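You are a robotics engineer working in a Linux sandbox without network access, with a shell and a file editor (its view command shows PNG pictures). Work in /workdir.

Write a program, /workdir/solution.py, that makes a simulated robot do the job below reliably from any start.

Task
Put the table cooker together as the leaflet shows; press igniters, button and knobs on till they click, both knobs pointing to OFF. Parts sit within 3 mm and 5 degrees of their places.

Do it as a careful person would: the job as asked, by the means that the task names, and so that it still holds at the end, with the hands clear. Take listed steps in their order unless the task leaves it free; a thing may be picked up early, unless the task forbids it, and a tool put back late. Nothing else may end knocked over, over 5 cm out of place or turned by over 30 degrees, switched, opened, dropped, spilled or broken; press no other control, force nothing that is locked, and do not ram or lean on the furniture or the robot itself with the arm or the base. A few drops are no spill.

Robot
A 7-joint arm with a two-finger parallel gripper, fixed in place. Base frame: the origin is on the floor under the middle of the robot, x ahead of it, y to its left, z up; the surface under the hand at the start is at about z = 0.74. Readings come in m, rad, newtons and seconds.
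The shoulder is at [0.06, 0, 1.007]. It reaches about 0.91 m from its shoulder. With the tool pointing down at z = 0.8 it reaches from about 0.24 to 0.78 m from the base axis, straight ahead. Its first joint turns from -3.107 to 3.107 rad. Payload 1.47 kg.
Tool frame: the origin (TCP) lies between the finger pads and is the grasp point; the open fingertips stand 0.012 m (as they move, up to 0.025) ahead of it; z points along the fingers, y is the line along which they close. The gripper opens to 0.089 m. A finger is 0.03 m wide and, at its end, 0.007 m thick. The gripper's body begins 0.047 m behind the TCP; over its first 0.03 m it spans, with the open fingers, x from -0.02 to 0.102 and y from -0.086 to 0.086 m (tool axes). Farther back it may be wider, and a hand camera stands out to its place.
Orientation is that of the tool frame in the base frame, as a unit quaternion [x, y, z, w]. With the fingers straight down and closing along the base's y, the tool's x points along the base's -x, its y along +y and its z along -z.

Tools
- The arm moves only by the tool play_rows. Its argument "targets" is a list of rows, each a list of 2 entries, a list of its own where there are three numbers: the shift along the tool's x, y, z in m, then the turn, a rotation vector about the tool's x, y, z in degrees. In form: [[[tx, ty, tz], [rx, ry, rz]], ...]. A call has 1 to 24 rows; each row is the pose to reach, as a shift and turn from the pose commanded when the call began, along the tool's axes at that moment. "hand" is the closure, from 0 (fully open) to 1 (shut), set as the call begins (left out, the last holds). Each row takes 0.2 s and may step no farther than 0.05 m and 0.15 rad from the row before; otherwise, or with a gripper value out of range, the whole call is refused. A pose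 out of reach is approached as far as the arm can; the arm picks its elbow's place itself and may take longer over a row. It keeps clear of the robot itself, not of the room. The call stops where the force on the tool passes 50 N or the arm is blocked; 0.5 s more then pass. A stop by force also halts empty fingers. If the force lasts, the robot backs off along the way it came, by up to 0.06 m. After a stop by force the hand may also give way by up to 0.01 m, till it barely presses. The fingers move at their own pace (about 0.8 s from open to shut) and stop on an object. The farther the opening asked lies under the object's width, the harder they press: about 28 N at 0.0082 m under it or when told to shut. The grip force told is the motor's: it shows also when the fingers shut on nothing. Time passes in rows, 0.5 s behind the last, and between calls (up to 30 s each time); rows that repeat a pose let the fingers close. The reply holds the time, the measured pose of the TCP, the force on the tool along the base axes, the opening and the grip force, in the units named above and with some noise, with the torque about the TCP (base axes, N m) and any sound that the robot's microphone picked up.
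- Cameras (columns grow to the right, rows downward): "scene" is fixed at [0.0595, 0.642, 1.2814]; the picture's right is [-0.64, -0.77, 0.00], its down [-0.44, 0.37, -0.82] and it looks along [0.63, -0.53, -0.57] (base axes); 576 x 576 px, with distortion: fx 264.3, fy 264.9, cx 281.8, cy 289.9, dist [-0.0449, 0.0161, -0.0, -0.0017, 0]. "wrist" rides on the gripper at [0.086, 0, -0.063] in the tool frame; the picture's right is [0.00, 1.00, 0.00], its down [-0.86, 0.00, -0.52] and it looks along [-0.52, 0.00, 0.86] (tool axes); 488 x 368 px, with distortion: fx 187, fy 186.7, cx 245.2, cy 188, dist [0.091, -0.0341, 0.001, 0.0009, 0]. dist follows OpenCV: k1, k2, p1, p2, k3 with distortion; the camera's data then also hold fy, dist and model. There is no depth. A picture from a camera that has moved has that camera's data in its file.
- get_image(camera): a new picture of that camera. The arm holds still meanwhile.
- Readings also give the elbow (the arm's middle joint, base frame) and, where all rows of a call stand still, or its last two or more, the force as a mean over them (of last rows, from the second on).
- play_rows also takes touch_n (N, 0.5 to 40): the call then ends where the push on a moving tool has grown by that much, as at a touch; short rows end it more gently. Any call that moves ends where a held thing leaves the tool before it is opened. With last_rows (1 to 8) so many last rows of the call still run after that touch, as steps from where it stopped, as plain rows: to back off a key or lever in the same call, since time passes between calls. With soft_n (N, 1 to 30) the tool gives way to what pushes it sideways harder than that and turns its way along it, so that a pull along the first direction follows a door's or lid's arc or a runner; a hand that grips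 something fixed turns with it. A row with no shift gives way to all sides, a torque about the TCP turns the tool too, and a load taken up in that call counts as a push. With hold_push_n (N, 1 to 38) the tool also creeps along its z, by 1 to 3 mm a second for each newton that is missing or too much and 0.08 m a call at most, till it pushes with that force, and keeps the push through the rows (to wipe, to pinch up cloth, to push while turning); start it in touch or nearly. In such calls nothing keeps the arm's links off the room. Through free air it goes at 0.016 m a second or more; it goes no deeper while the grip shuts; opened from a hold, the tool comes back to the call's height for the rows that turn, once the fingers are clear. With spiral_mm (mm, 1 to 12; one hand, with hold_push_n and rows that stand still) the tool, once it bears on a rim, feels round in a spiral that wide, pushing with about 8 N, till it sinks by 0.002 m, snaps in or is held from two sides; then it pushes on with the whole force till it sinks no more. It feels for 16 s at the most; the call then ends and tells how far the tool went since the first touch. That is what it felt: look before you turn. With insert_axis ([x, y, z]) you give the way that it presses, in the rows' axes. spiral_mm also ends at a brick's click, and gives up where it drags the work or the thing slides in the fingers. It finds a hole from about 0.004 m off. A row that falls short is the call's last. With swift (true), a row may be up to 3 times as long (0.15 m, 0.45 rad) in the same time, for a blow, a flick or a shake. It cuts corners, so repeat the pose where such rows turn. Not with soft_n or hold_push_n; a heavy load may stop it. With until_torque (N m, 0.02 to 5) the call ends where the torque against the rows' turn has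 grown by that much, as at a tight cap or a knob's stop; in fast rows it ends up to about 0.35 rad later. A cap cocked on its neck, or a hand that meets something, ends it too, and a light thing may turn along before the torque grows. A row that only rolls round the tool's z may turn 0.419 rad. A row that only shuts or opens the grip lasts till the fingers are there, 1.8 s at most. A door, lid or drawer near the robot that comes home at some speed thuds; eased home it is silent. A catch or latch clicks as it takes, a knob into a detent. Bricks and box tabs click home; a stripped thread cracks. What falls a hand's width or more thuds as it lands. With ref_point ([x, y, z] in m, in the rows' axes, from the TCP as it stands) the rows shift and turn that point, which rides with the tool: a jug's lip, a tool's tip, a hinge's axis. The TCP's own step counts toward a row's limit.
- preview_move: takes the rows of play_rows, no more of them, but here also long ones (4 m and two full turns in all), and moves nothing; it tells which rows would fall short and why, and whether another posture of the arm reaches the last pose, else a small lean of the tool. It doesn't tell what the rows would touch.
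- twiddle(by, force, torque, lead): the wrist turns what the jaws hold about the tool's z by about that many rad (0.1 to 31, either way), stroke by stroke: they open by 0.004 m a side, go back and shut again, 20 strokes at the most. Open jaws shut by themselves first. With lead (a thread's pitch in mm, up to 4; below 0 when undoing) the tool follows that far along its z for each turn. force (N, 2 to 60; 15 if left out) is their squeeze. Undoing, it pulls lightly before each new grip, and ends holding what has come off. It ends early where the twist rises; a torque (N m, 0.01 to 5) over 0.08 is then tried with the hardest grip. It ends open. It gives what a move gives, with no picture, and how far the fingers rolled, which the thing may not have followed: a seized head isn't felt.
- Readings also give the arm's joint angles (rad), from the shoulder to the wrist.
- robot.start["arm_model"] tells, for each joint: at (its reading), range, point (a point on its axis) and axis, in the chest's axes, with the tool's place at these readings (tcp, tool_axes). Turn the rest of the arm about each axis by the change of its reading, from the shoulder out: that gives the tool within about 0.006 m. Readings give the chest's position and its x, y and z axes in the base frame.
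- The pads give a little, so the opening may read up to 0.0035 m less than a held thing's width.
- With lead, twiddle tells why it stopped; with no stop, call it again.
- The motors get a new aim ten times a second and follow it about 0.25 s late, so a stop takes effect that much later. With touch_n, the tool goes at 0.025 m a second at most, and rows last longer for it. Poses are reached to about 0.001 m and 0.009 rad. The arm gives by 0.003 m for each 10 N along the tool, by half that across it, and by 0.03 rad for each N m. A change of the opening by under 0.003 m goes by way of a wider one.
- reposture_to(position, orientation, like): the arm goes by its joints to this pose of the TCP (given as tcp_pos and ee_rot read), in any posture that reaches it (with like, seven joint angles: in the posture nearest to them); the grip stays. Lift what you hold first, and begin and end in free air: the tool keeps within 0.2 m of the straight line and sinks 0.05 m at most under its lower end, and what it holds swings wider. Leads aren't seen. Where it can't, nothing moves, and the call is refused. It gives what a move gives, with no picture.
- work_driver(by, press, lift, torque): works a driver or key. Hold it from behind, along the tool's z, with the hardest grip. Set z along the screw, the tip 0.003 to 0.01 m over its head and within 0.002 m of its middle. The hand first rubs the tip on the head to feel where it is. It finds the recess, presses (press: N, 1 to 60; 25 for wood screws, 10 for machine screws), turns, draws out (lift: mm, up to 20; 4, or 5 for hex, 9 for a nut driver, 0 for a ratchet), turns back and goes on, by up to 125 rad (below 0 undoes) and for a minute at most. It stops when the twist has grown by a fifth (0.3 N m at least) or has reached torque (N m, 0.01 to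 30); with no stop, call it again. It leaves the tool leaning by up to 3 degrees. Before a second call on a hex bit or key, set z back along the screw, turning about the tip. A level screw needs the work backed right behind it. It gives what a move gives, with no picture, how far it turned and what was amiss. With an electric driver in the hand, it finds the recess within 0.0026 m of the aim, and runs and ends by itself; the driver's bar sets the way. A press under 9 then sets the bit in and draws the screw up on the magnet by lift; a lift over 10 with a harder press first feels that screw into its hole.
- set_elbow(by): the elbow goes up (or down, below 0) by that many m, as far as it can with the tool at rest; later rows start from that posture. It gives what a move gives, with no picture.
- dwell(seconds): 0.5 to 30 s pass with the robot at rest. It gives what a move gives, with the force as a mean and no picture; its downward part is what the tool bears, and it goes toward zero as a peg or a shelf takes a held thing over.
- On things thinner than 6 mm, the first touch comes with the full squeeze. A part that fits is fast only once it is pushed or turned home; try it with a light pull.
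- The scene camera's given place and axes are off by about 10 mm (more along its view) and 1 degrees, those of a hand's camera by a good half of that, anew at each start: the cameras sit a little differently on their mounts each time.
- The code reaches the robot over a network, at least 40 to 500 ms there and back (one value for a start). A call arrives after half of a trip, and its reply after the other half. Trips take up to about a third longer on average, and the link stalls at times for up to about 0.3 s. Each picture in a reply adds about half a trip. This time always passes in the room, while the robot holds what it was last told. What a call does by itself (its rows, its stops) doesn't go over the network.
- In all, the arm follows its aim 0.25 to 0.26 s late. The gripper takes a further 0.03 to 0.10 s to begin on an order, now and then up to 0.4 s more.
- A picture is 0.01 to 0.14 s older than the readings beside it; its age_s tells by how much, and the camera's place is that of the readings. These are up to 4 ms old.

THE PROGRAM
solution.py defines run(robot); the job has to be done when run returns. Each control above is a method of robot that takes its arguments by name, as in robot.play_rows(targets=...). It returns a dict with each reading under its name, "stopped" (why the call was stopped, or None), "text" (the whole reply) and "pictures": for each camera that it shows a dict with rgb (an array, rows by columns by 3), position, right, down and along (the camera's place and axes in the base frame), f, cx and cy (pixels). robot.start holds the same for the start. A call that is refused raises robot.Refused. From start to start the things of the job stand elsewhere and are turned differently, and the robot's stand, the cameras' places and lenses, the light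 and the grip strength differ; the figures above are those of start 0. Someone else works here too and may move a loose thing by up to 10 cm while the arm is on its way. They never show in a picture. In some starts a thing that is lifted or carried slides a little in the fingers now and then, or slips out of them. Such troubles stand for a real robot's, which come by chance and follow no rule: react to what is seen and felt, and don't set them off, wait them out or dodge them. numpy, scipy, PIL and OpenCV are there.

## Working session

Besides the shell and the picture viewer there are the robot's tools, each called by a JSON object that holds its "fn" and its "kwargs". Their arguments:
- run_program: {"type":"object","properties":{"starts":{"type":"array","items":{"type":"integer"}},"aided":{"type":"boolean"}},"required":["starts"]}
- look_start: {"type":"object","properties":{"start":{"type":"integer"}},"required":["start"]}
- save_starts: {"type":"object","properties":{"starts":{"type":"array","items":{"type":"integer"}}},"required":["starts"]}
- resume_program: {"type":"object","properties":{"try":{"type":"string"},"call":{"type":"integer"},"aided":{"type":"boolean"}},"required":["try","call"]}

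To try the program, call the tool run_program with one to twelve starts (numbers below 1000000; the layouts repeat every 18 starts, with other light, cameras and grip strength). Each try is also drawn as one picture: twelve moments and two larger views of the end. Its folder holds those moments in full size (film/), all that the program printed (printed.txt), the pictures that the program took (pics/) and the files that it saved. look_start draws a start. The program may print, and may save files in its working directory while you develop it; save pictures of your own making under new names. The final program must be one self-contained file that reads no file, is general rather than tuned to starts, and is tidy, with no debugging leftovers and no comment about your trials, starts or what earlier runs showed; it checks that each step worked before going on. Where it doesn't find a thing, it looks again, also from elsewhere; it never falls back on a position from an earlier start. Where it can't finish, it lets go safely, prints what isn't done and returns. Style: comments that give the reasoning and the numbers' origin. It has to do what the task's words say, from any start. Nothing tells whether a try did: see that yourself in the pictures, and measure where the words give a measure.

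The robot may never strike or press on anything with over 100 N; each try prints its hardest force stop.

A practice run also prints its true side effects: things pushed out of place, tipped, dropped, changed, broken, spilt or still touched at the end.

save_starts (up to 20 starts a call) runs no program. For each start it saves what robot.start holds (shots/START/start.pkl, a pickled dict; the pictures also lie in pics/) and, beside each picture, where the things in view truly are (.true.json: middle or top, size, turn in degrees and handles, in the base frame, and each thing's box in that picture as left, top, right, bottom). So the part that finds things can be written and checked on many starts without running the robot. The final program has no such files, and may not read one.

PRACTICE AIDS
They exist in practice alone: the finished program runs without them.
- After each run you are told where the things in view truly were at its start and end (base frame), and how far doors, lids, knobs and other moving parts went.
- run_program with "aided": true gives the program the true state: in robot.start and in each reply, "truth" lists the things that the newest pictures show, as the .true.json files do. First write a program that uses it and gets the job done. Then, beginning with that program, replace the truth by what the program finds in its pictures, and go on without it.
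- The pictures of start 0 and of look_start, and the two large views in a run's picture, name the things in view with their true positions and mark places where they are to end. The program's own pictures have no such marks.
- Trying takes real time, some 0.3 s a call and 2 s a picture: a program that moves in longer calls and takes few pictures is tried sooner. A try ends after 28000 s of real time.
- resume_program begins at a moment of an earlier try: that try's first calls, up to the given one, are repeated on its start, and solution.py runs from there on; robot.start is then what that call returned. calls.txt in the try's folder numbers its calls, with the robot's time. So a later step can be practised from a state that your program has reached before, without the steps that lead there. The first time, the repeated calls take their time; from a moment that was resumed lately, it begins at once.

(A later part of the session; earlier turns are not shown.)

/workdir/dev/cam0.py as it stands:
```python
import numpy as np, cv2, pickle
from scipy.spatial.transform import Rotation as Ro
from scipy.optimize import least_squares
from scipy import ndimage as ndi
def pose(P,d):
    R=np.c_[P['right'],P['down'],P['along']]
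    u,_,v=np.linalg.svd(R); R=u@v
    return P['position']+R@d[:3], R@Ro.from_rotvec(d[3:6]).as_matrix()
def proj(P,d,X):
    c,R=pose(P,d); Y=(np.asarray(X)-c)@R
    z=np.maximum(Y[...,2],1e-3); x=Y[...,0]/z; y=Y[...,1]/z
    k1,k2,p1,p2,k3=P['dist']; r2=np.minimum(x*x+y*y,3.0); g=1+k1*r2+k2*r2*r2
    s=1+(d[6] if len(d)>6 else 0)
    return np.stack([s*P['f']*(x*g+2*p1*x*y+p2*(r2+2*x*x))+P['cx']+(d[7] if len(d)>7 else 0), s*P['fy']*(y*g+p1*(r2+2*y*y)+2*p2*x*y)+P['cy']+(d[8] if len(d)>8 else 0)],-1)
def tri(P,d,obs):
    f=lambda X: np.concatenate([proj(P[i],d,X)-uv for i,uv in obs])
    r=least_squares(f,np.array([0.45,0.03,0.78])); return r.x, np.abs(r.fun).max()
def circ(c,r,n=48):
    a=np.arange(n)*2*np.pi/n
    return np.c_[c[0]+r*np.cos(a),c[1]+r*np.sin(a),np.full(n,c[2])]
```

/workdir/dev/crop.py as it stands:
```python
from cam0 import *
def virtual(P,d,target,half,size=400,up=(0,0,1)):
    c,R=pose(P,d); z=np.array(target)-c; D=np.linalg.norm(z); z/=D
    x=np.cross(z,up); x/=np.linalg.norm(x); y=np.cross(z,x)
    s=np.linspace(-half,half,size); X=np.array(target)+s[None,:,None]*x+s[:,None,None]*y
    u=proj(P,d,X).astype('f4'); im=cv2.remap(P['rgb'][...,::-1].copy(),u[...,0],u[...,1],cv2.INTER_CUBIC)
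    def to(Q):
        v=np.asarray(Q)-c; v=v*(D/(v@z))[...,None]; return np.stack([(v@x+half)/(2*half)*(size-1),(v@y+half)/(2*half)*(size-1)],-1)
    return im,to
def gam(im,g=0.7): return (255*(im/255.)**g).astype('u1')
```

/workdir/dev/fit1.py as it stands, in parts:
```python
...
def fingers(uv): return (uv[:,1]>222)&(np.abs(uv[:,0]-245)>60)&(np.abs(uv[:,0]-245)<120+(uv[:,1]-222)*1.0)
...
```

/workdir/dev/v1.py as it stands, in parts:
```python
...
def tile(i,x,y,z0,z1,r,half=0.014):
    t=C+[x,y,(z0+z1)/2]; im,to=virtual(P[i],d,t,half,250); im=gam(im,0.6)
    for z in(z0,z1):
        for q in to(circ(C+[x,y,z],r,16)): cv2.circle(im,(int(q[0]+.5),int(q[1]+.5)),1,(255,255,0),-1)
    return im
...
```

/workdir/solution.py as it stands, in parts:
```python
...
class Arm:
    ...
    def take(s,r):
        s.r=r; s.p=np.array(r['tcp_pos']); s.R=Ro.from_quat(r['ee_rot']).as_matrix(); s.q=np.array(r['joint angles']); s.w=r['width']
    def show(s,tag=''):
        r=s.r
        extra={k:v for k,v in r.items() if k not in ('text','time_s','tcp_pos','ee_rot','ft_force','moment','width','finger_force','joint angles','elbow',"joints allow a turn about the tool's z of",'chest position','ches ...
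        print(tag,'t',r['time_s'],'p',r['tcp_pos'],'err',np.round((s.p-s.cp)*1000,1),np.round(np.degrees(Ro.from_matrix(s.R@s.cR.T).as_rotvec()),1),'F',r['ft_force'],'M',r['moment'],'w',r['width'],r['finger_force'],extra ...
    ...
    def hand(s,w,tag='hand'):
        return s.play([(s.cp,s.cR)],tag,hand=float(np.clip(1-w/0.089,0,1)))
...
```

View /workdir/view/a.png

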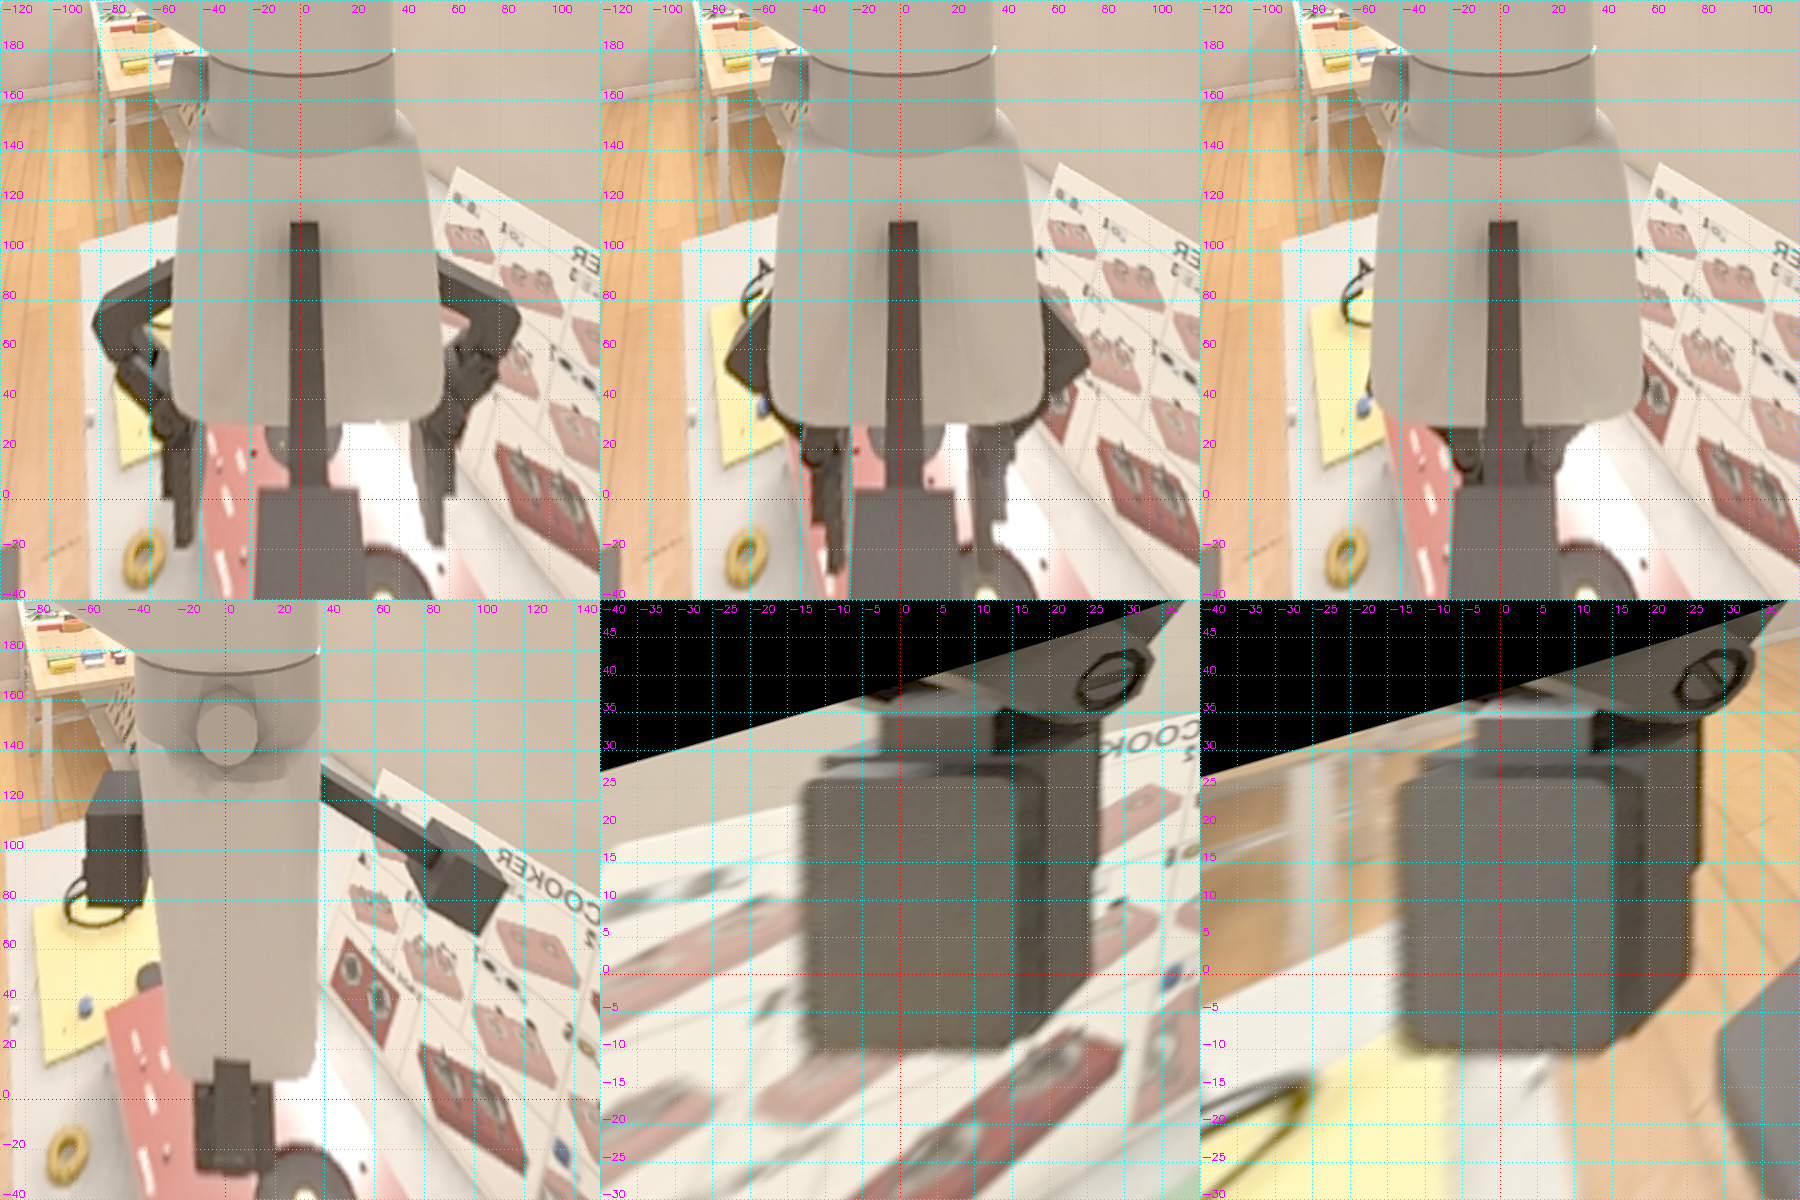

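```bash
cd /workdir/dev; cat > v3.py <<'EOF'
from crop import *
P=pickle.load(open('../runs/003_start10/pics.pkl','rb')); d=np.load('d10_6.npy')
A=[];b=[]
for p in P:
    R=np.c_[p['right'],p['down'],p['along']]; A.append(np.c_[R,np.eye(3)]); b.append(p['position']-p['tcp'])
x=np.linalg.lstsq(np.vstack(A),np.concatenate(b),rcond=None)[0]; print(x*1000, (np.vstack(A)@x-np.concatenate(b)).reshape(-1,3).std(0)*1000)
print(np.mean([Ro.from_matrix(p['R'].T@np.c_[p['right'],p['down'],p['along']]).as_rotvec() for p in P],0),np.std([Ro.from_matrix(p['R'].T@np.c_[p['right'],p['down'],p['along']]).as_rotvec() for p in P],0))
Q=[p['pictures']['wrist'] for p in pickle.load(open('../runs/002_start1/pics.pkl','rb'))]
z=np.zeros(6)
def o(i,x,y,col,row): return (i,np.array([487-(x-488*col),367-(y-368*row)],float))
for n,ob in dict(TL=[o(1,496,121,1,0),o(0,161,118,0,0)],TR=[o(2,1416,113,2,0),o(3,1776,117,3,0)],BL=[o(8,172,1001,0,2),o(9,520,1006,1,2)],BR=[o(10,1417,995,2,2),o(11,1785,997,3,2)]).items(): print(n,tri(Q,z,ob))
a=np.radians(4); B=np.array([0.745,0.047,0.74]); ex=np.array([np.cos(a),np.sin(a),0]); ey=np.array([-np.sin(a),np.cos(a),0]); t=np.radians(30)
B=B-ex*0.0965
s,h=np.meshgrid(np.linspace(0.25,-0.25,500),np.linspace(0.35,-0.03,380))
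X=B+s[...,None]*ey+h[...,None]*(np.sin(t)*ex+np.cos(t)*np.array([0,0,1]))
S=pickle.load(open('../shots/1/start.pkl','rb'))['pictures']
out=[]
for p in (Q[5],Q[6],S['wrist']):
    u=proj(p,z,X).astype('f4'); im=gam(cv2.remap(p['rgb'][...,::-1].copy(),u[...,0],u[...,1],cv2.INTER_CUBIC)); im[50::50,::3]=255,0,0; im[::3,50::50]=255,0,0; out.append(im)
cv2.imwrite('../view/a.png',np.hstack(out))
EOF
python3 v3.py
```

```text
[-8.88872457e-02 -4.10871601e+01 -9.86077602e+01 -4.61557822e-01
  6.02024818e-01  1.55261462e-01] [0.1648957  0.16501635 0.20315664]
[-0.42542619 -0.42630696  1.52970417] [0.00084009 0.00124194 0.00087372]
TL (array([0.7885503 , 0.25734727, 1.00157242]), np.float64(0.6451044845938725))
TR (array([ 0.81401587, -0.160032  ,  1.00154095]), np.float64(0.22161890725027433))
BL (array([0.6406516 , 0.25116877, 0.74095162]), np.float64(1.4400506377028677))
BR (array([ 0.66341954, -0.16762928,  0.7423618 ]), np.float64(0.28457999463780936))
```

View /workdir/view/a.png

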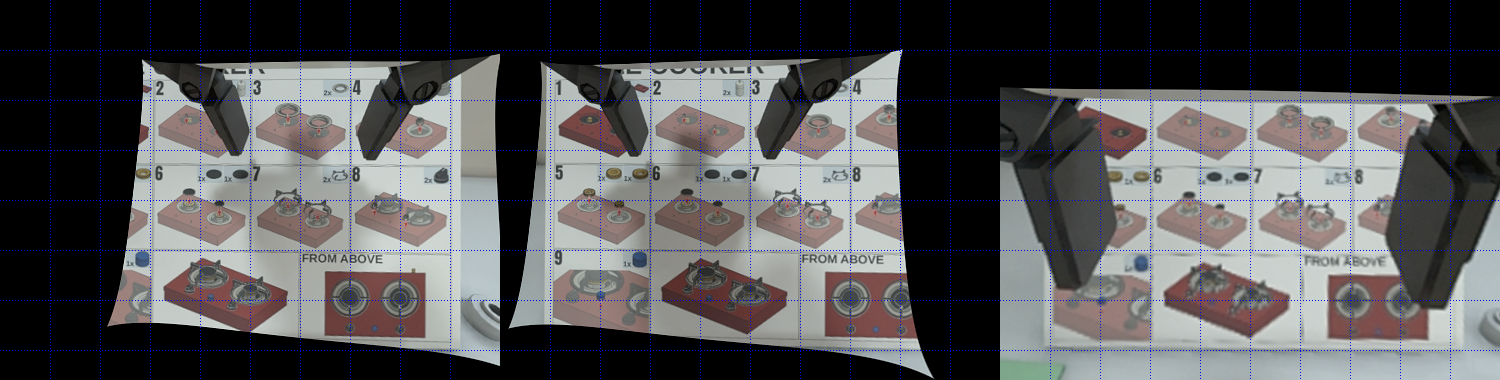

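```bash
mkdir -p /workdir/dev/src; cd /workdir/dev/src; cat > a_geom.py <<'EOF'
"""Assembles the two-burner table cooker in the order of its leaflet.

The hand camera is first calibrated on the cooker's top plate.  Every part is
then found by matching the edges of a solid model of it to the pictures, gripped
in a way that is checked against a model of the table, measured again in the
hand, fitted by touch and looked at in its place.

Lengths are in metres and angles in radians, except in the models, which are
written in millimetres.  The models' sizes were measured in calibrated close-ups.
"""
import itertools
from functools import cached_property

import cv2
import numpy as np
from scipy import ndimage
from scipy.spatial.transform import Rotation

MM = 1e-3
DEG = np.pi / 180
UP = np.array([0.0, 0.0, 1.0])


class Trouble(Exception):
    """A step didn't work; the text says what was seen or felt."""


# ----------------------------------------------------------------- geometry

def norm(v):
    return np.linalg.norm(v, axis=-1)


def unit(v):
    return v / (norm(v)[..., None] + 1e-12)


def wrap(angle, period=2 * np.pi):
    return (angle + period / 2) % period - period / 2


def turn(vector):
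    return Rotation.from_rotvec(vector).as_matrix()


def turn_vector(R):
    return Rotation.from_matrix(R).as_rotvec()


def spin(angle):
    c, s = np.cos(angle), np.sin(angle)
    return np.array([[c, -s, 0], [s, c, 0], [0, 0, 1]])


def level(angle):
    """The level unit vector(s) with this heading."""
    return np.stack([np.cos(angle), np.sin(angle), np.zeros_like(angle, float)], -1)


def heading(v):
    return np.arctan2(v[1], v[0])


def angle_between(a, b):
    return np.arctan2(norm(np.cross(a, b)), a @ b)


def align(a, b):
    """The shortest turn from direction a to direction b."""
    return turn(unit(np.cross(a, b)) * angle_between(a, b))


class Pose:
    def __init__(self, p=(0, 0, 0), R=np.eye(3)):
        self.p, self.R = np.array(p, float), R

    def __matmul__(self, other):
        return Pose(self(other.p), self.R @ other.R)

    def __call__(self, points):
        return points @ self.R.T + self.p

    def local(self, points):
        return (points - self.p) @ self.R

    def inverse(self):
        return Pose(-self.p @ self.R, self.R.T)

    def shifted(self, by):
        return Pose(self.p + by, self.R)

    def varied(self, x):
        """Shifted by x[:3] and turned about its own origin by x[3:6], in the parent's axes."""
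        return Pose(self.p + x[:3], turn(x[3:6]) @ self.R)

    @property
    def axis(self):
        return self.R[:, 2]

    @property
    def tilt(self):
        return angle_between(self.axis, UP)


# ------------------------------------------------------------------- solids

SKIN = 0.2 * MM  # rays may graze a solid this deeply, or its own edges would count as hidden


def slab(start, step, low, high):
    """The stretch of t over which start + t * step lies between low and high."""
    step = np.where(np.abs(step) < 1e-9, 1e-9, step)
    a, b = (low - start) / step, (high - start) / step
    return np.minimum(a, b), np.maximum(a, b)


def box_distance(excess):
    """Signed distance to a box, from how far a point lies beyond its faces along each axis."""
    return norm(np.maximum(excess, 0)) + np.minimum(excess.max(-1), 0)


class Tube:
    """An upright tube from radius r0 to r1 (a cylinder if r0 is 0)."""

    def __init__(self, r0, r1, z0, z1, at=(0, 0)):
        self.r0, self.r1, self.z0, self.z1 = (v * MM for v in (r0 or -r1, r1, z0, z1))
        self.at = np.array(at) * MM

    def distance(self, X):
        r, z = norm(X[..., :2] - self.at), X[..., 2]
        return box_distance(np.stack([np.maximum(self.r0 - r, r - self.r1),
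                                      np.maximum(self.z0 - z, z - self.z1)], -1))

    def hides(self, X, eye):
        ray = eye - X
        t0, t1 = slab(X[:, 2], ray[:, 2], self.z0 + SKIN, self.z1 - SKIN)
        t0, t1 = np.maximum(t0, 0), np.minimum(t1, 1)
        start, step = X[:, :2] - self.at, ray[:, :2]
        closest = np.clip(-(start * step).sum(1) / ((step * step).sum(1) + 1e-12), t0, t1)
        r0, r1, least = (norm(start + step * t[:, None]) for t in (t0, t1, closest))
        return (t0 < t1) & (least < self.r1 - SKIN) & (np.maximum(r0, r1) > self.r0 + SKIN)

    def surface(self, gap):
        radii = {r for r in (self.r0, self.r1) if r > 0}
        points = np.vstack([circle(r, z, gap)[0] for r in radii for z in spread(self.z0, self.z1, gap)])
        return points + [*self.at, 0]


class Box:
    def __init__(self, x0, x1, y0, y1, z0, z1, R=np.eye(3)):
        corners = np.array([[x0, y0, z0], [x1, y1, z1]]) * MM
        self.low, self.high, self.R = corners.min(0), corners.max(0), R

    def distance(self, X):
        X = X @ self.R
        return box_distance(np.maximum(self.low - X, X - self.high))

    def hides(self, X, eye):
        t0, t1 = slab(X @ self.R, (eye - X) @ self.R, self.low + SKIN, self.high - SKIN)
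        return np.maximum(t0.max(1), 0) < np.minimum(t1.min(1), 1)

    def surface(self, gap):
        grid = np.stack(np.meshgrid(*(spread(a, b, gap) for a, b in zip(self.low, self.high))), -1).reshape(-1, 3)
        return grid[((grid == self.low) | (grid == self.high)).any(1)] @ self.R.T


def spread(a, b, gap):
    return np.linspace(a, b, int(np.ceil(abs(b - a) / gap)) + 1)


def circle(r, z, gap):
    """Points on a level circle, and their tangents."""
    count = max(12, int(2 * np.pi * r / gap))
    a = np.arange(count) * 2 * np.pi / count
    return r * level(a) + z * UP, level(a + np.pi / 2)


def stroke(a, b, gap):
    """Points on a straight edge, and their tangents."""
    count = max(1, round(norm(b - a) / gap))
    t = (np.arange(count)[:, None] + 0.5) / count
    return a + t * (b - a), np.tile(unit(b - a), (count, 1))


def outline(corners, R=np.eye(3)):
    corners = np.array(corners, float) @ R.T
    return list(zip(corners[:-1], corners[1:]))


def plate(profile, half, R=np.eye(3)):
    """The edges on both faces of an upright plate with this (x, z) profile."""
    return [edge for y in (-half, half) for edge in outline([(x, y, z) for x, z in profile], R)]


class Shape:
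    """A union of solids, with the circles (r, z[, x, y]) and lines that show as edges in a picture."""

    def __init__(self, solids, circles=(), lines=(), gap=2.5):
        self.solids, self.gap = solids, gap * MM
        pieces = [(np.zeros((0, 3)), np.zeros((0, 3)))]
        for r, z, *at in circles:
            points, tangents = circle(r * MM, z * MM, self.gap)
            pieces.append((points + np.array([*(at or (0, 0)), 0]) * MM, tangents))
        pieces += [stroke(a * MM, b * MM, self.gap) for a, b in lines]
        self.points, self.tangents = (np.vstack(column) for column in zip(*pieces))

    def distance(self, X):
        return np.min([solid.distance(X) for solid in self.solids], 0)

    def hides(self, X, eye):
        return np.any([solid.hides(X, eye) for solid in self.solids], 0)

    @cached_property
    def surface(self):
        return np.vstack([solid.surface(5 * MM) for solid in self.solids])

    @cached_property
    def radius(self):
        return norm(self.surface[:, :2]).max()

    @cached_property
    def height(self):
        return self.surface[:, 2].max()

    @cached_property
    def reach(self):
        return norm(self.surface).max()

    def edges(self, eye):
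        """The edge points seen from the eye, the flanks of tall cylinders included, and their tangents."""
        pieces = [(self.points, self.tangents)]
        for tube in self.solids:
            if isinstance(tube, Tube) and tube.z1 - tube.z0 > 3 * MM and tube.r1 > 4 * MM:
                towards = eye[:2] - tube.at
                if norm(towards) > 1.5 * tube.r1:
                    for side in (-1, 1):
                        angle = heading(towards) + side * np.arccos(tube.r1 / norm(towards))
                        foot = tube.r1 * level(angle) + [*tube.at, 0]
                        pieces.append(stroke(foot + tube.z0 * UP, foot + tube.z1 * UP, self.gap))
        points, tangents = (np.vstack(column) for column in zip(*pieces))
        # An edge that points at the eye shrinks to nothing in the picture.
        keep = ~self.hides(points, eye) & (norm(np.cross(tangents, unit(eye - points))) > 0.35)
        return points[keep], tangents[keep]


class Body:
    """A shape at a pose."""

    def __init__(self, shape, pose):
        self.shape, self.pose = shape, pose

    def distance(self, X):
        return self.shape.distance(self.pose.local(X))

    def hides(self, X, eye):
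        return self.shape.hides(self.pose.local(X), self.pose.local(eye))
EOF
cat > b_models.py <<'EOF'


# ------------------------------------------------------------------- models
# The cooker's frame lies in the middle of its top plate: x to the back, y to the left, z up.

TABLE_Z = 0.74          # given; the calibration measures it anew
COOKER_HEIGHT = 0.060
BOARD_HEIGHT = 0.008
WELL_X, WELL_Y = 22, 85
PIN_X = WELL_X - 28.5   # the igniter's pin stands in front of the jet
STEM_X = -82            # the stems of the knobs and of the button
FLOOR = -14             # of the wells
FOOT_CIRCLE = 63.5      # the four holes that take a pan support's feet
QUARTERS = np.arange(4) * np.pi / 2
SIDES = (1, -1)


def cooker_shape():
    solids = [Box(-110, 110, -170, 170, -60, FLOOR), Box(110, 124, -136, -124, -45, -30),
              Box(-110, WELL_X - 48, -170, 170, FLOOR, 0), Box(WELL_X + 48, 110, -170, 170, FLOOR, 0),
              Box(-110, 110, -37, 37, FLOOR, 0), Tube(0, 3, 0, 8, (STEM_X, 0))]
    circles = []
    for side in SIDES:
        well = (WELL_X, side * WELL_Y)
        solids += [Box(-110, 110, side * (WELL_Y + 48), side * 170, FLOOR, 0), Tube(47.3, 70, FLOOR, 0, well),
                   Tube(0, 3, 0, 8, (STEM_X, side * WELL_Y))]
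        circles.append((47.3, 0, *well))
        circles += [(4, 0, *(well + FOOT_CIRCLE * level(a)[:2])) for a in QUARTERS]
    rim = outline([(110, 170, 0), (-110, 170, 0), (-110, -170, 0), (110, -170, 0), (110, 170, 0)])
    shape = Shape(solids, circles, rim, gap=5)
    shape.flanks = False
    return shape


COOKER = cooker_shape()

# The leaflet is a sheet of 420 x 300 mm that leans back by 30 degrees on a prop.  Its frame lies
# in the middle of its lower edge, with x to the back.
LEAFLET_LEAN = turn([0, 30 * DEG, 0])
LEAFLET = Shape([Box(0, 4, -210, 210, 0, 300, LEAFLET_LEAN), Box(0, 45, -210, 210, 0, 255, turn([0, 40 * DEG, 0])),
                 Box(40, 195, -210, 210, 0, 60)],
                lines=outline([(0, 210, 0), (0, 210, 300), (0, -210, 300), (0, -210, 0), (0, 210, 0)], LEAFLET_LEAN),
                gap=8)
# The middles of its eleven red drawings, in mm along the sheet (to the left, upward).
DRAWINGS = [(s, h) for s in (148, 50, -50, -150) for h in (218, 130)] + [(148, 45), (25, 48), (-125, 46)]


def fingertip(width):
    """How far the fingertips stand ahead of the TCP: their 55 mm links swing from 12 mm to 25 mm."""
    return 0.012 + np.sqrt(0.055 ** 2 - (width / 2 - 0.009) ** 2) - 0.042


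def gripper_shape(width):
    """The hand in the tool frame, as boxes around what the scene camera shows of it."""
    tip, half = fingertip(width) / MM, width / 2 / MM
    solids = [Box(-30, 30, -53, 53, -72, -100), Box(-38, 38, -50, 50, -100, -175),
              Box(70, 104, -20, 20, -47, -95), Box(30, 80, -7, 7, -80, -130)]
    for s in SIDES:
        solids += [Box(-15.5, 15.5, s * half, s * (half + 7), tip, tip - 19),
                   Box(-16, 16, s * half, s * (half + 13), tip - 19, tip - 44),
                   Box(-20, 20, s * max(half - 12, 0), s * (half + 24), tip - 44, tip - 58),
                   Box(-20, 20, 0, s * (half + 42), tip - 58, tip - 100)]
    return Shape(solids)


def burner_body(r, neck):
    return Shape([Tube(0, r, 0, 21.5), Tube(5.6, neck, 21.5, 27)],
                 [(r, 0), (r, 21.5), (neck, 21.5), (neck, 27), (5.6, 27)])


def flame_crown(r, bore):
    return Shape([Tube(bore, r, 0, 11.5)], [(r - 0.4, 0), (r, 11.5), (bore, 11.5), (bore, 0)])


def flame_cap(r, spigot):
    return Shape([Tube(0, spigot, 0, 7.2), Tube(0, r, 7.2, 10.4)], [(r, 7.2), (r, 10.4)])


def pan_support():
    solids, lines = [Tube(60.5, 66.2, 8.5, 13)], []
    for a in QUARTERS:
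        solids += [Box(34, 67, -2.8, 2.8, 31.6, 41, spin(a)), Box(61, 67, -2.8, 2.8, 13, 31.6, spin(a)),
                   Tube(0, 2.5, 0, 8.5, FOOT_CIRCLE * level(a)[:2])]
        lines += plate([(61, 13), (61, 31.6), (34, 31.6), (34, 41), (67, 41), (67, 13)], 2.8, spin(a))
    return Shape(solids, [(60.5, 8.5), (60.5, 13), (66.2, 8.5), (66.2, 13)], lines, gap=5)


# Each part stands on its frame's origin with z up.  A knob's white mark points along its x.
SHAPES = {
    "igniter": Shape([Tube(0, 5.1, 0, 17.5), Tube(0, 0.8, 17.5, 21)], [(5.1, 0), (5.1, 17.5)], gap=1.5),
    "drip ring": Shape([Tube(35.4, 37.6, 0, 12.7), Tube(37.6, 46, 0, 2), Tube(45.9, 46.5, 0, 10.5),
                        Tube(45.9, 57.8, 10.5, 12.5)],
                       [(35.4, 0), (35.4, 12.7), (37.6, 12.7), (45.9, 12.5), (57.8, 12.2)], gap=5),
    "large burner body": burner_body(20.9, 13.8),
    "small burner body": burner_body(17, 9.8),
    "large flame crown": flame_crown(27.9, 14.4),
    "small flame crown": flame_crown(21.9, 10.5),
    "large flame cap": flame_cap(28.8, 13.5),
    "small flame cap": flame_cap(22.8, 9.5),
    "pan support": pan_support(),
    "gas knob": Shape([Tube(0, 15.7, 0, 8.2), Box(-14.7, 14.7, -5.6, 5.6, 8.2, 20.6)], [(15.7, 0), (15.7, 8.2)],
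                      plate([(-14.7, 8.2), (-14.7, 20.6), (14.7, 20.6), (14.7, 8.2)], 5.6)
                      + outline([(14.7, -5.6, 20.6), (14.7, 5.6, 20.6)])
                      + outline([(-14.7, -5.6, 20.6), (-14.7, 5.6, 20.6)])),
    "spark button": Shape([Tube(0, 9.9, 0, 13.5)], [(9.9, 0), (9.9, 13.5)], gap=2),
}
EOF
python3 - <<'EOF'
s=open('a_geom.py').read()
s=s.replace("if isinstance(tube, Tube) and tube.z1 - tube.z0 > 3 * MM and tube.r1 > 4 * MM:","if isinstance(tube, Tube) and tube.z1 - tube.z0 > 5 * MM and tube.r1 > 4 * MM and not tube.at.any():")
s=s.replace("""                towards = eye[:2] - tube.at
                if norm(towards) > 1.5 * tube.r1:
                    for side in (-1, 1):
                        angle = heading(towards) + side * np.arccos(tube.r1 / norm(towards))
                        foot = tube.r1 * level(angle) + [*tube.at, 0]
                        pieces.append(stroke(foot + tube.z0 * UP, foot + tube.z1 * UP, self.gap))
""","""                half = np.arccos(tube.r1 / max(norm(eye[:2]), tube.r1))
                for foot in tube.r1 * level(heading(eye) + np.array([-half, half])):
                    pieces.append(stroke(foot + tube.z0 * UP, foot + tube.z1 * UP, self.gap))
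""")
open('a_geom.py','w').write(s)
s=open('b_models.py').read()
s=s.replace("""    shape = Shape(solids, circles, rim, gap=5)
    shape.flanks = False
    return shape
""","""    return Shape(solids, circles, rim, gap=5)
""")
open('b_models.py','w').write(s)
EOF
cat > c_camera.py <<'EOF'


# ------------------------------------------------------------------ cameras

def reported_camera(picture):
    u, _, v = np.linalg.svd(np.column_stack([picture["right"], picture["down"], picture["along"]]))
    return Pose(picture["position"], u @ v)


def reported_tool(reply):
    return Pose(reply["tcp_pos"], Rotation.from_quat(reply["ee_rot"]).as_matrix())


class Mount:
    """How the hand camera sits on the tool: as reported, and with the error that the calibration finds."""

    def __init__(self, start):
        self.reported = reported_tool(start).inverse() @ reported_camera(start["pictures"]["wrist"])
        self.bias = np.zeros(3)   # of the camera's reported place against the TCP's, in base axes
        self.error = np.zeros(6)  # shift and turn of the true camera, in tool axes

    @property
    def camera(self):
        return self.reported.varied(self.error)

    def tool(self, picture):
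        return reported_camera(picture).shifted(-self.bias) @ self.reported.inverse()

    def match_readings(self, views):
        """Makes the tool's pose from a picture agree with the TCP readings, which steer the arm."""
        cameras = [reported_camera(view.picture) for view in views]
        R = Rotation.from_matrix([view.reading.R.T @ c.R for view, c in zip(views, cameras)]).mean().as_matrix()
        rows = [np.hstack([c.R @ R.T, np.eye(3)]) for c in cameras] + [0.3 * np.eye(6)[3:]]
        gaps = [c.p - view.reading.p for view, c in zip(views, cameras)] + [np.zeros(3)]
        x = np.linalg.lstsq(np.vstack(rows), np.concatenate(gaps), rcond=None)[0]
        self.reported, self.bias = Pose(x[:3], R), x[3:]


def sample(image, pixels, how=cv2.INTER_LINEAR):
    """The image at these pixel positions (any shape that ends in 2); zero outside of it."""
    flat = pixels.reshape(-1, 2)
    block = np.zeros((-(-len(flat) // 512) * 512 + 512, 2), np.float32)
    block[:len(flat)] = flat
    values = cv2.remap(image, block.reshape(-1, 512, 2), None, how)
    return values.reshape(len(block), *image.shape[2:])[:len(flat)].reshape(pixels.shape[:-1] + image.shape[2:])


class View:
    """One picture with its camera.  Without a mount it is the scene camera's."""

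    def __init__(self, picture, mount=None, reply=None):
        self.picture, self.mount, self.rgb = picture, mount, picture["rgb"]
        if mount:
            self.reading = reported_tool(reply)
            self.hand = gripper_shape(reply["width"])
            del self.hand.solids[2]  # the camera's own housing
        self.update()

    def update(self):
        """Takes over the mount's newest calibration."""
        self.__dict__.pop("free", None)
        if self.mount:
            self.tool = self.mount.tool(self.picture)
            self.camera = self.tool @ self.mount.camera
        else:
            self.camera = reported_camera(self.picture)

    def lens(self, X):
        """Pixels of points in the camera's frame."""
        c = self.picture
        k1, k2, p1, p2, k3 = c.get("dist", np.zeros(5))
        depth = np.maximum(X[..., 2], 1e-4)
        x, y = np.clip(X[..., 0] / depth, -9, 9), np.clip(X[..., 1] / depth, -9, 9)
        r2 = np.minimum(x * x + y * y, 3.0)  # the polynomial folds back beyond the picture's corners
        gain = 1 + r2 * (k1 + r2 * (k2 + r2 * k3))
        return np.stack([c["cx"] + c["f"] * (x * gain + 2 * p1 * x * y + p2 * (r2 + 2 * x * x)),
                         c["cy"] + c.get("fy", c["f"]) * (y * gain + p1 * (r2 + 2 * y * y) + 2 * p2 * x * y)], -1)

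    def project(self, X):
        return self.lens(self.camera.local(X))

    def within(self, pixels, border=3):
        return ((pixels >= border) & (pixels < np.array(self.rgb.shape[1::-1]) - border)).all(-1)

    @cached_property
    def free(self):
        """1 where the picture isn't covered by the hand."""
        mask = np.ones(self.rgb.shape[:2], np.uint8)
        for solid in self.hand.solids if self.mount else ():
            X = self.mount.camera.local(solid.surface(10 * MM))
            X = X[X[:, 2] > 0.3 * norm(X)]
            if len(X):
                cv2.fillConvexPoly(mask, cv2.convexHull(self.lens(X).round().astype(np.int32)), 0)
        return cv2.erode(mask, np.ones((5, 5), np.uint8), borderValue=0).astype(np.float32)

    @cached_property
    def colour(self):
        return self.rgb.astype(np.float32)

    @cached_property
    def tone(self):
        """Square roots of the colours, scaled to 255: an edge in a shadow then counts nearly as much."""
        return cv2.GaussianBlur(16 * np.sqrt(self.colour + 4), (0, 0), 0.6)

    @cached_property
    def gradients(self):
        return [cv2.Scharr(self.tone, cv2.CV_32F, *axis, scale=1 / 32) for axis in ((1, 0), (0, 1))]

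    @cached_property
    def grain(self):
        """The gradient that counts as no edge: most of a picture is smooth, so its median is noise."""
        gx, gy = self.gradients
        return max(1.2, 2 * float(np.median(np.sqrt((gx * gx + gy * gy).sum(2)))))

    @cached_property
    def field(self):
        """Edge directions as vectors at twice their angle, so that the sign of the contrast drops out;
        they reach length 1 on any clear edge, and are widened to forgive a pixel of misfit."""
        gx, gy = self.gradients
        tensor = np.stack([(gx * gx - gy * gy).sum(2), (2 * gx * gy).sum(2), (gx * gx + gy * gy).sum(2)], -1)
        tensor = cv2.GaussianBlur(tensor, (0, 0), 0.7)
        return tensor[..., :2] / (tensor[..., 2:] + (2.5 * self.grain) ** 2)

    def redness(self):
        """0 to 1.  The enamel has twice as much red as green and about as much blue as green;
        wood, brass and the yellow board all lack blue."""
        r, g, b = np.moveaxis(cv2.GaussianBlur(self.colour, (0, 0), 0.8) + 8, 2, 0)
        return np.clip((np.log(r / g) - 0.8 * np.abs(np.log(g / b)) - 0.12) / 0.3, 0, 1)


# ------------------------------------------------------------- edge fitting

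def seen_edges(shape, pose, view, screens):
    """The edge points of a shape at this pose that the view can see, and their tangents (shape's frame)."""
    points, tangents = shape.edges(pose.local(view.camera.p))
    world = pose(points)
    keep = view.within(view.project(world))
    for screen in [*screens, *([Body(view.hand, view.tool)] if view.mount else [])]:
        keep &= ~screen.hides(world, view.camera.p)
    return points[keep], tangents[keep], keep.mean() if len(keep) else 0.0


def image_normals(view, in_camera, points, tangents):
    pixels = view.lens(in_camera(points))
    along = unit(view.lens(in_camera(points + 0.2 * MM * tangents)) - pixels)
    return pixels, along[:, ::-1] * [1, -1]


def find_edges(view, pixels, normals, reach):
    """For each pixel, the offset along its normal to the best edge within reach, and whether there is one."""
    steps = np.arange(-np.ceil(2 * reach) - 2, np.ceil(2 * reach) + 3) / 2
    profile = sample(view.tone, pixels[:, None] + steps[:, None] * normals[:, None], cv2.INTER_CUBIC)
    slope, steps = norm(profile[:, 2:] - profile[:, :-2]), steps[1:-1]
    before, peak, after = slope[:, :-2], slope[:, 1:-1], slope[:, 2:]
    merit = np.sqrt(peak) * np.exp(-0.5 * (steps[1:-1] / reach) ** 2) * ((peak >= before) & (peak >= after))
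    best = np.arange(len(pixels)), merit.argmax(1)
    before, peak, after = before[best], peak[best], after[best]
    offsets = steps[1:-1][best[1]] + 0.25 * (before - after) / np.minimum(before - 2 * peak + after, -1e-6)
    field = sample(view.field, pixels + np.clip(offsets, -reach, reach)[:, None] * normals)
    parallel = (unit(field) * doubled(normals)).sum(1) > 0.6  # within 27 degrees
    return offsets, (merit[best] > 0) & (peak > 1.5 * view.grain) & parallel


def doubled(normals):
    return np.stack([normals[:, 0] ** 2 - normals[:, 1] ** 2, 2 * normals[:, 0] * normals[:, 1]], -1)


def fit_edges(shape, views, model, spreads, reaches, screens=()):
    """Fits the parameters x of model(x, view) -> (shape's pose, camera's pose) to the edges in the views.

    x starts at 0 and is held there by the spreads (its standard deviations).  The edges are searched anew
    within each of the reaches (pixels).  Returns x and, for each view, the share of the visible edge
    points that lie on an edge of the picture and the share of the edges that is visible.
    """
    spreads = np.asarray(spreads, float)
    x = np.zeros(len(spreads))

    def in_camera(x, view):
        pose, camera = model(x, view)
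        return camera.inverse() @ pose

    for reach in (*reaches, None):
        found, shares = [], []
        for view in views:
            relative = in_camera(x, view)
            points, tangents, visible = seen_edges(shape, view.camera @ relative, view, screens)
            pixels, normals = image_normals(view, relative, points, tangents)
            offsets, good = find_edges(view, pixels, normals, reach or 1.0)
            found.append((view, points[good], (pixels + offsets[:, None] * normals)[good], normals[good]))
            shares.append(((good & (np.abs(offsets) < 0.75)).sum() / (len(good) + 2), visible))
        if reach is None:
            return x, np.array(shares)

        def misfit(x):
            return np.concatenate([((view.lens(in_camera(x, view)(points)) - pixels) * normals).sum(1)
                                   for view, points, pixels, normals in found])

        errors = misfit(x)
        slopes = np.column_stack([(misfit(x + step) - errors) / 0.01 for step in np.diag(0.01 * spreads)])
        step = np.zeros(len(x))
        for _ in range(4):  # Cauchy weights, so that the edges of other things hardly pull
            weighted = slopes.T / (1 + ((errors + slopes @ step) / (0.3 * reach)) ** 2)
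            step = -np.linalg.solve(weighted @ slopes + np.eye(len(x)), weighted @ errors + x / spreads)
        x = x + step * spreads


def fit_pose(shape, pose, views, spreads, reaches, screens=()):
    """Fits the pose of a thing at rest."""
    x, shares = fit_edges(shape, views, lambda x, view: (pose.varied(x), view.camera), spreads, reaches, screens)
    return pose.varied(x), shares


def edge_scores(shape, pose, view, shifts, screens=(), count=90):
    """How well the edges match (about 0 in clutter, up to 1) at each small shift of the pose, and the
    share of them that is in sight.  The outline is projected once and slid over the picture."""
    points, tangents = shape.edges(pose.local(view.camera.p))
    some = np.linspace(0, len(points) - 1, min(count, len(points))).astype(int)
    points, tangents = points[some], tangents[some]
    clear = np.ones(len(points), bool)
    for screen in screens:
        clear &= ~screen.hides(pose(points), view.camera.p)
    pixels, normals = image_normals(view, view.camera.inverse() @ pose, points[clear], tangents[clear])
    middle = pose(shape.height / 2 * UP)
    pixels = pixels + (view.project(middle + shifts) - view.project(middle))[:, None]
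    free = sample(view.free, pixels, cv2.INTER_NEAREST)
    match = (sample(view.field, pixels) * doubled(normals)).sum(2)
    return (match * free).sum(1) / len(points), free.sum(1) / len(points)


def grid(half_x, half_y, gap):
    x, y = np.meshgrid(spread(-half_x, half_x, gap), spread(-half_y, half_y, gap), indexing="ij")
    return np.stack([x, y, 0 * x], -1)
EOF
cat > d_arm.py <<'EOF'


# ---------------------------------------------------------------------- arm

OPEN = 0.089
ROW_SHIFT, ROW_TURN = 0.04, 0.13  # a little under the limits of a row
ROLL_LIMIT = 2.95                 # of the last joint, 0.1 under its range


class Lost(Trouble):
    """The held part has left the fingers."""


def hand_down(yaw, lean=(0, 0, 0)):
    """The tool pointing down with the camera on the side yaw, then leaned by a level turn vector."""
    return turn(lean) @ spin(yaw) @ np.diag([1.0, -1, -1])


def yaw_and_lean(R):
    lean = align(-UP, R[:, 2])
    return heading((lean.T @ R)[:, 0]), turn_vector(lean)


class Arm:
    """Moves the tool through poses in the base frame, and knows what the arm can reach."""

    def __init__(self, robot):
        self.robot, self.mount = robot, Mount(robot.start)
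        self.take(robot.start)
        model = robot.start["arm_model"]
        points, back = np.array(model["point"]), -np.array(model["tool_axes"][2])
        self.shoulder = np.array(robot.start["chest position"]) + points[0]
        wrist = points[5] - model["tcp"]
        self.hand_length, self.wrist_offset = wrist @ back, norm(np.cross(wrist, back))
        self.stretch = norm(points[3] - points[1]) + norm(points[5] - points[3])

    def take(self, reply):
        self.reply, self.pose, self.width = reply, reported_tool(reply), reply["width"]

    def bearing(self, p):
        return heading(p - self.shoulder)

    def wrist(self, pose):
        """The point on the tool's axis where the wrist's crank sits, and the wrist joint at its other end."""
        crank = pose.p - self.hand_length * pose.axis
        return crank, crank + self.wrist_offset * unit(np.cross(pose.axis, np.cross(self.shoulder - crank, pose.axis)))

    def spare_reach(self, pose):
        """How much farther the arm could stretch; below 0 also where the hand would come too near its base."""
        near = min(norm((pose(point) - self.shoulder)[:2]) - room for point, room in
                   ((np.zeros(3), 0.185), (-self.hand_length * UP, 0.18), (np.array([0.1, 0, -0.07]), 0.13)))
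        return min(self.stretch - norm(self.wrist(pose)[1] - self.shoulder), near + 0.02 * (near > 0))

    def roll(self, pose):
        """The last joint's angle at this pose, with the elbow up."""
        crank, joint = self.wrist(pose)
        return -heading((crank - joint) @ pose.R)

    def links(self, pose):
        """Points along the wrist and the forearm; these are up to 0.055 m thick around them."""
        crank, joint = self.wrist(pose)
        corners = [pose.p - 0.16 * pose.axis, crank - 0.03 * pose.axis, joint, (joint + self.shoulder) / 2]
        return np.vstack([np.linspace(a, b, 5) for a, b in zip(corners[:-1], corners[1:])])

    def between(self, start, goal, roll, step=ROW_SHIFT):
        """Rows on the line from start to goal, turning the way round that keeps the last joint (at roll to
        begin with) within its range."""
        (yaw, lean), (goal_yaw, goal_lean) = yaw_and_lean(start.R), yaw_and_lean(goal.R)
        turned = wrap(goal_yaw - yaw)
        expected = wrap(self.bearing(goal.p) - self.bearing(start.p)) + roll - self.roll(goal)
        if abs(turned) > 0.3 or abs(self.roll(goal)) < 2.7:
            turned = expected + wrap(turned - expected)
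        count = max(1, int(np.ceil(max(norm(goal.p - start.p) / step,
                                       (abs(turned) + norm(goal_lean - lean)) / ROW_TURN))))
        # The lean goes round with the yaw, so that a level part in a leaning hand stays level.
        goal_lean = spin(-turned) @ goal_lean
        return [Pose(start.p + t * (goal.p - start.p),
                     spin(t * turned) @ hand_down(yaw, lean + t * (goal_lean - lean)))
                for t in np.arange(1, count + 1) / count]

    def rows_to(self, goal, step=ROW_SHIFT):
        return self.between(self.pose, goal, self.reply["joint angles"][6], step)

    def play(self, poses, **options):
        """One call.  Rows count from the commanded pose, which lies within a millimetre of the measured one."""
        rows = [[self.pose.local(pose.p).tolist(), (turn_vector(self.pose.R.T @ pose.R) / DEG).tolist()]
                for pose in poses]
        self.take(self.robot.play_rows(targets=rows, **options))
        stopped = self.reply["stopped"] or ""
        if "left the tool" in stopped:
            raise Lost("it slipped out of the fingers")
        return stopped

    def follow(self, poses, **options):
        """Plays a path through free air."""
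        for first in range(0, len(poses), 23):
            piece = poses[first:first + 23]
            stopped = self.play(self.rows_to(piece[0]) [-2:] + piece[1:], **options)
            if stopped:
                raise Trouble(f"the arm was stopped on its way ({stopped.split(';')[0]})")

    def shift(self, by, step=ROW_SHIFT, **options):
        """A straight move without any turn: the wrist joints stick and jump when asked for tiny turns."""
        count = int(np.clip(np.ceil(norm(by) / step), 1, 24))
        return self.play([self.pose.shifted(by * (k + 1) / count) for k in range(count)], **options)

    def settle(self, p, tolerance=0.4 * MM):
        for _ in range(4):
            if norm(p - self.pose.p) < tolerance:
                break
            self.shift(p - self.pose.p)

    def set_hand(self, width):
        return self.play([self.pose], hand=closure(width))

    def look(self):
        return View(self.robot.get_image(camera="wrist")["pictures"]["wrist"], self.mount, self.reply)

    def look_scene(self):
        return View(self.robot.get_image(camera="scene")["pictures"]["scene"])


def closure(width):
    return float(np.clip(1 - width / OPEN, 0, 1))
EOF
cat > ../mk.py <<'EOF'
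import glob,sys
s=''.join(open(f).read() for f in sorted(glob.glob('/workdir/dev/src/*.py')))
open('/workdir/dev/sol.py','w').write(s)
if len(sys.argv)>1:
    if sys.argv[1]!='-': s+='\n\n'+''.join(open('/workdir/dev/'+f).read() for f in sys.argv[1:])
    open('/workdir/solution.py','w').write(s)
EOF
cd ..; python3 mk.py; cat > t1.py <<'EOF'
from sol import *
import pickle, json, time
out=[]
for i in range(18):
    s=pickle.load(open(f'../shots/{i}/start.pkl','rb'))
    v=View(s['pictures']['scene']); r=v.redness()
    out.append(cv2.resize((r*255).astype('u1'),(300,300)))
class Rb: start=s
a=Arm(Rb); print(a.shoulder,a.hand_length,a.wrist_offset,a.stretch,a.roll(a.pose),s['joint angles'],a.spare_reach(a.pose))
m=[]
for i in (0,1,2):
    s=pickle.load(open(f'../shots/{i}/start.pkl','rb')); v=View(s['pictures']['wrist'],Mount(s),s); im=v.rgb[...,::-1].copy(); im[v.free==0,1]+=60; m.append(cv2.resize(im,(600,452))); print(v.grain)
cv2.imwrite('../view/a.png',np.vstack([np.vstack([np.hstack(out[r*6:r*6+6]) for r in range(3)])[...,None].repeat(3,2),np.hstack(m)]))
EOF
python3 t1.py
```

```text
[ 5.980e-02 -2.000e-04  1.007e+00] 0.24678424000000002 0.07600098830268195 0.6487774168358018 2.301544366757388 [-0.408, -0.202, -0.379, 1.833, -0.075, 1.497, 2.368] 0.15824569495678276
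3.2465779781341553
2.6748666763305664
2.2948174476623535
```

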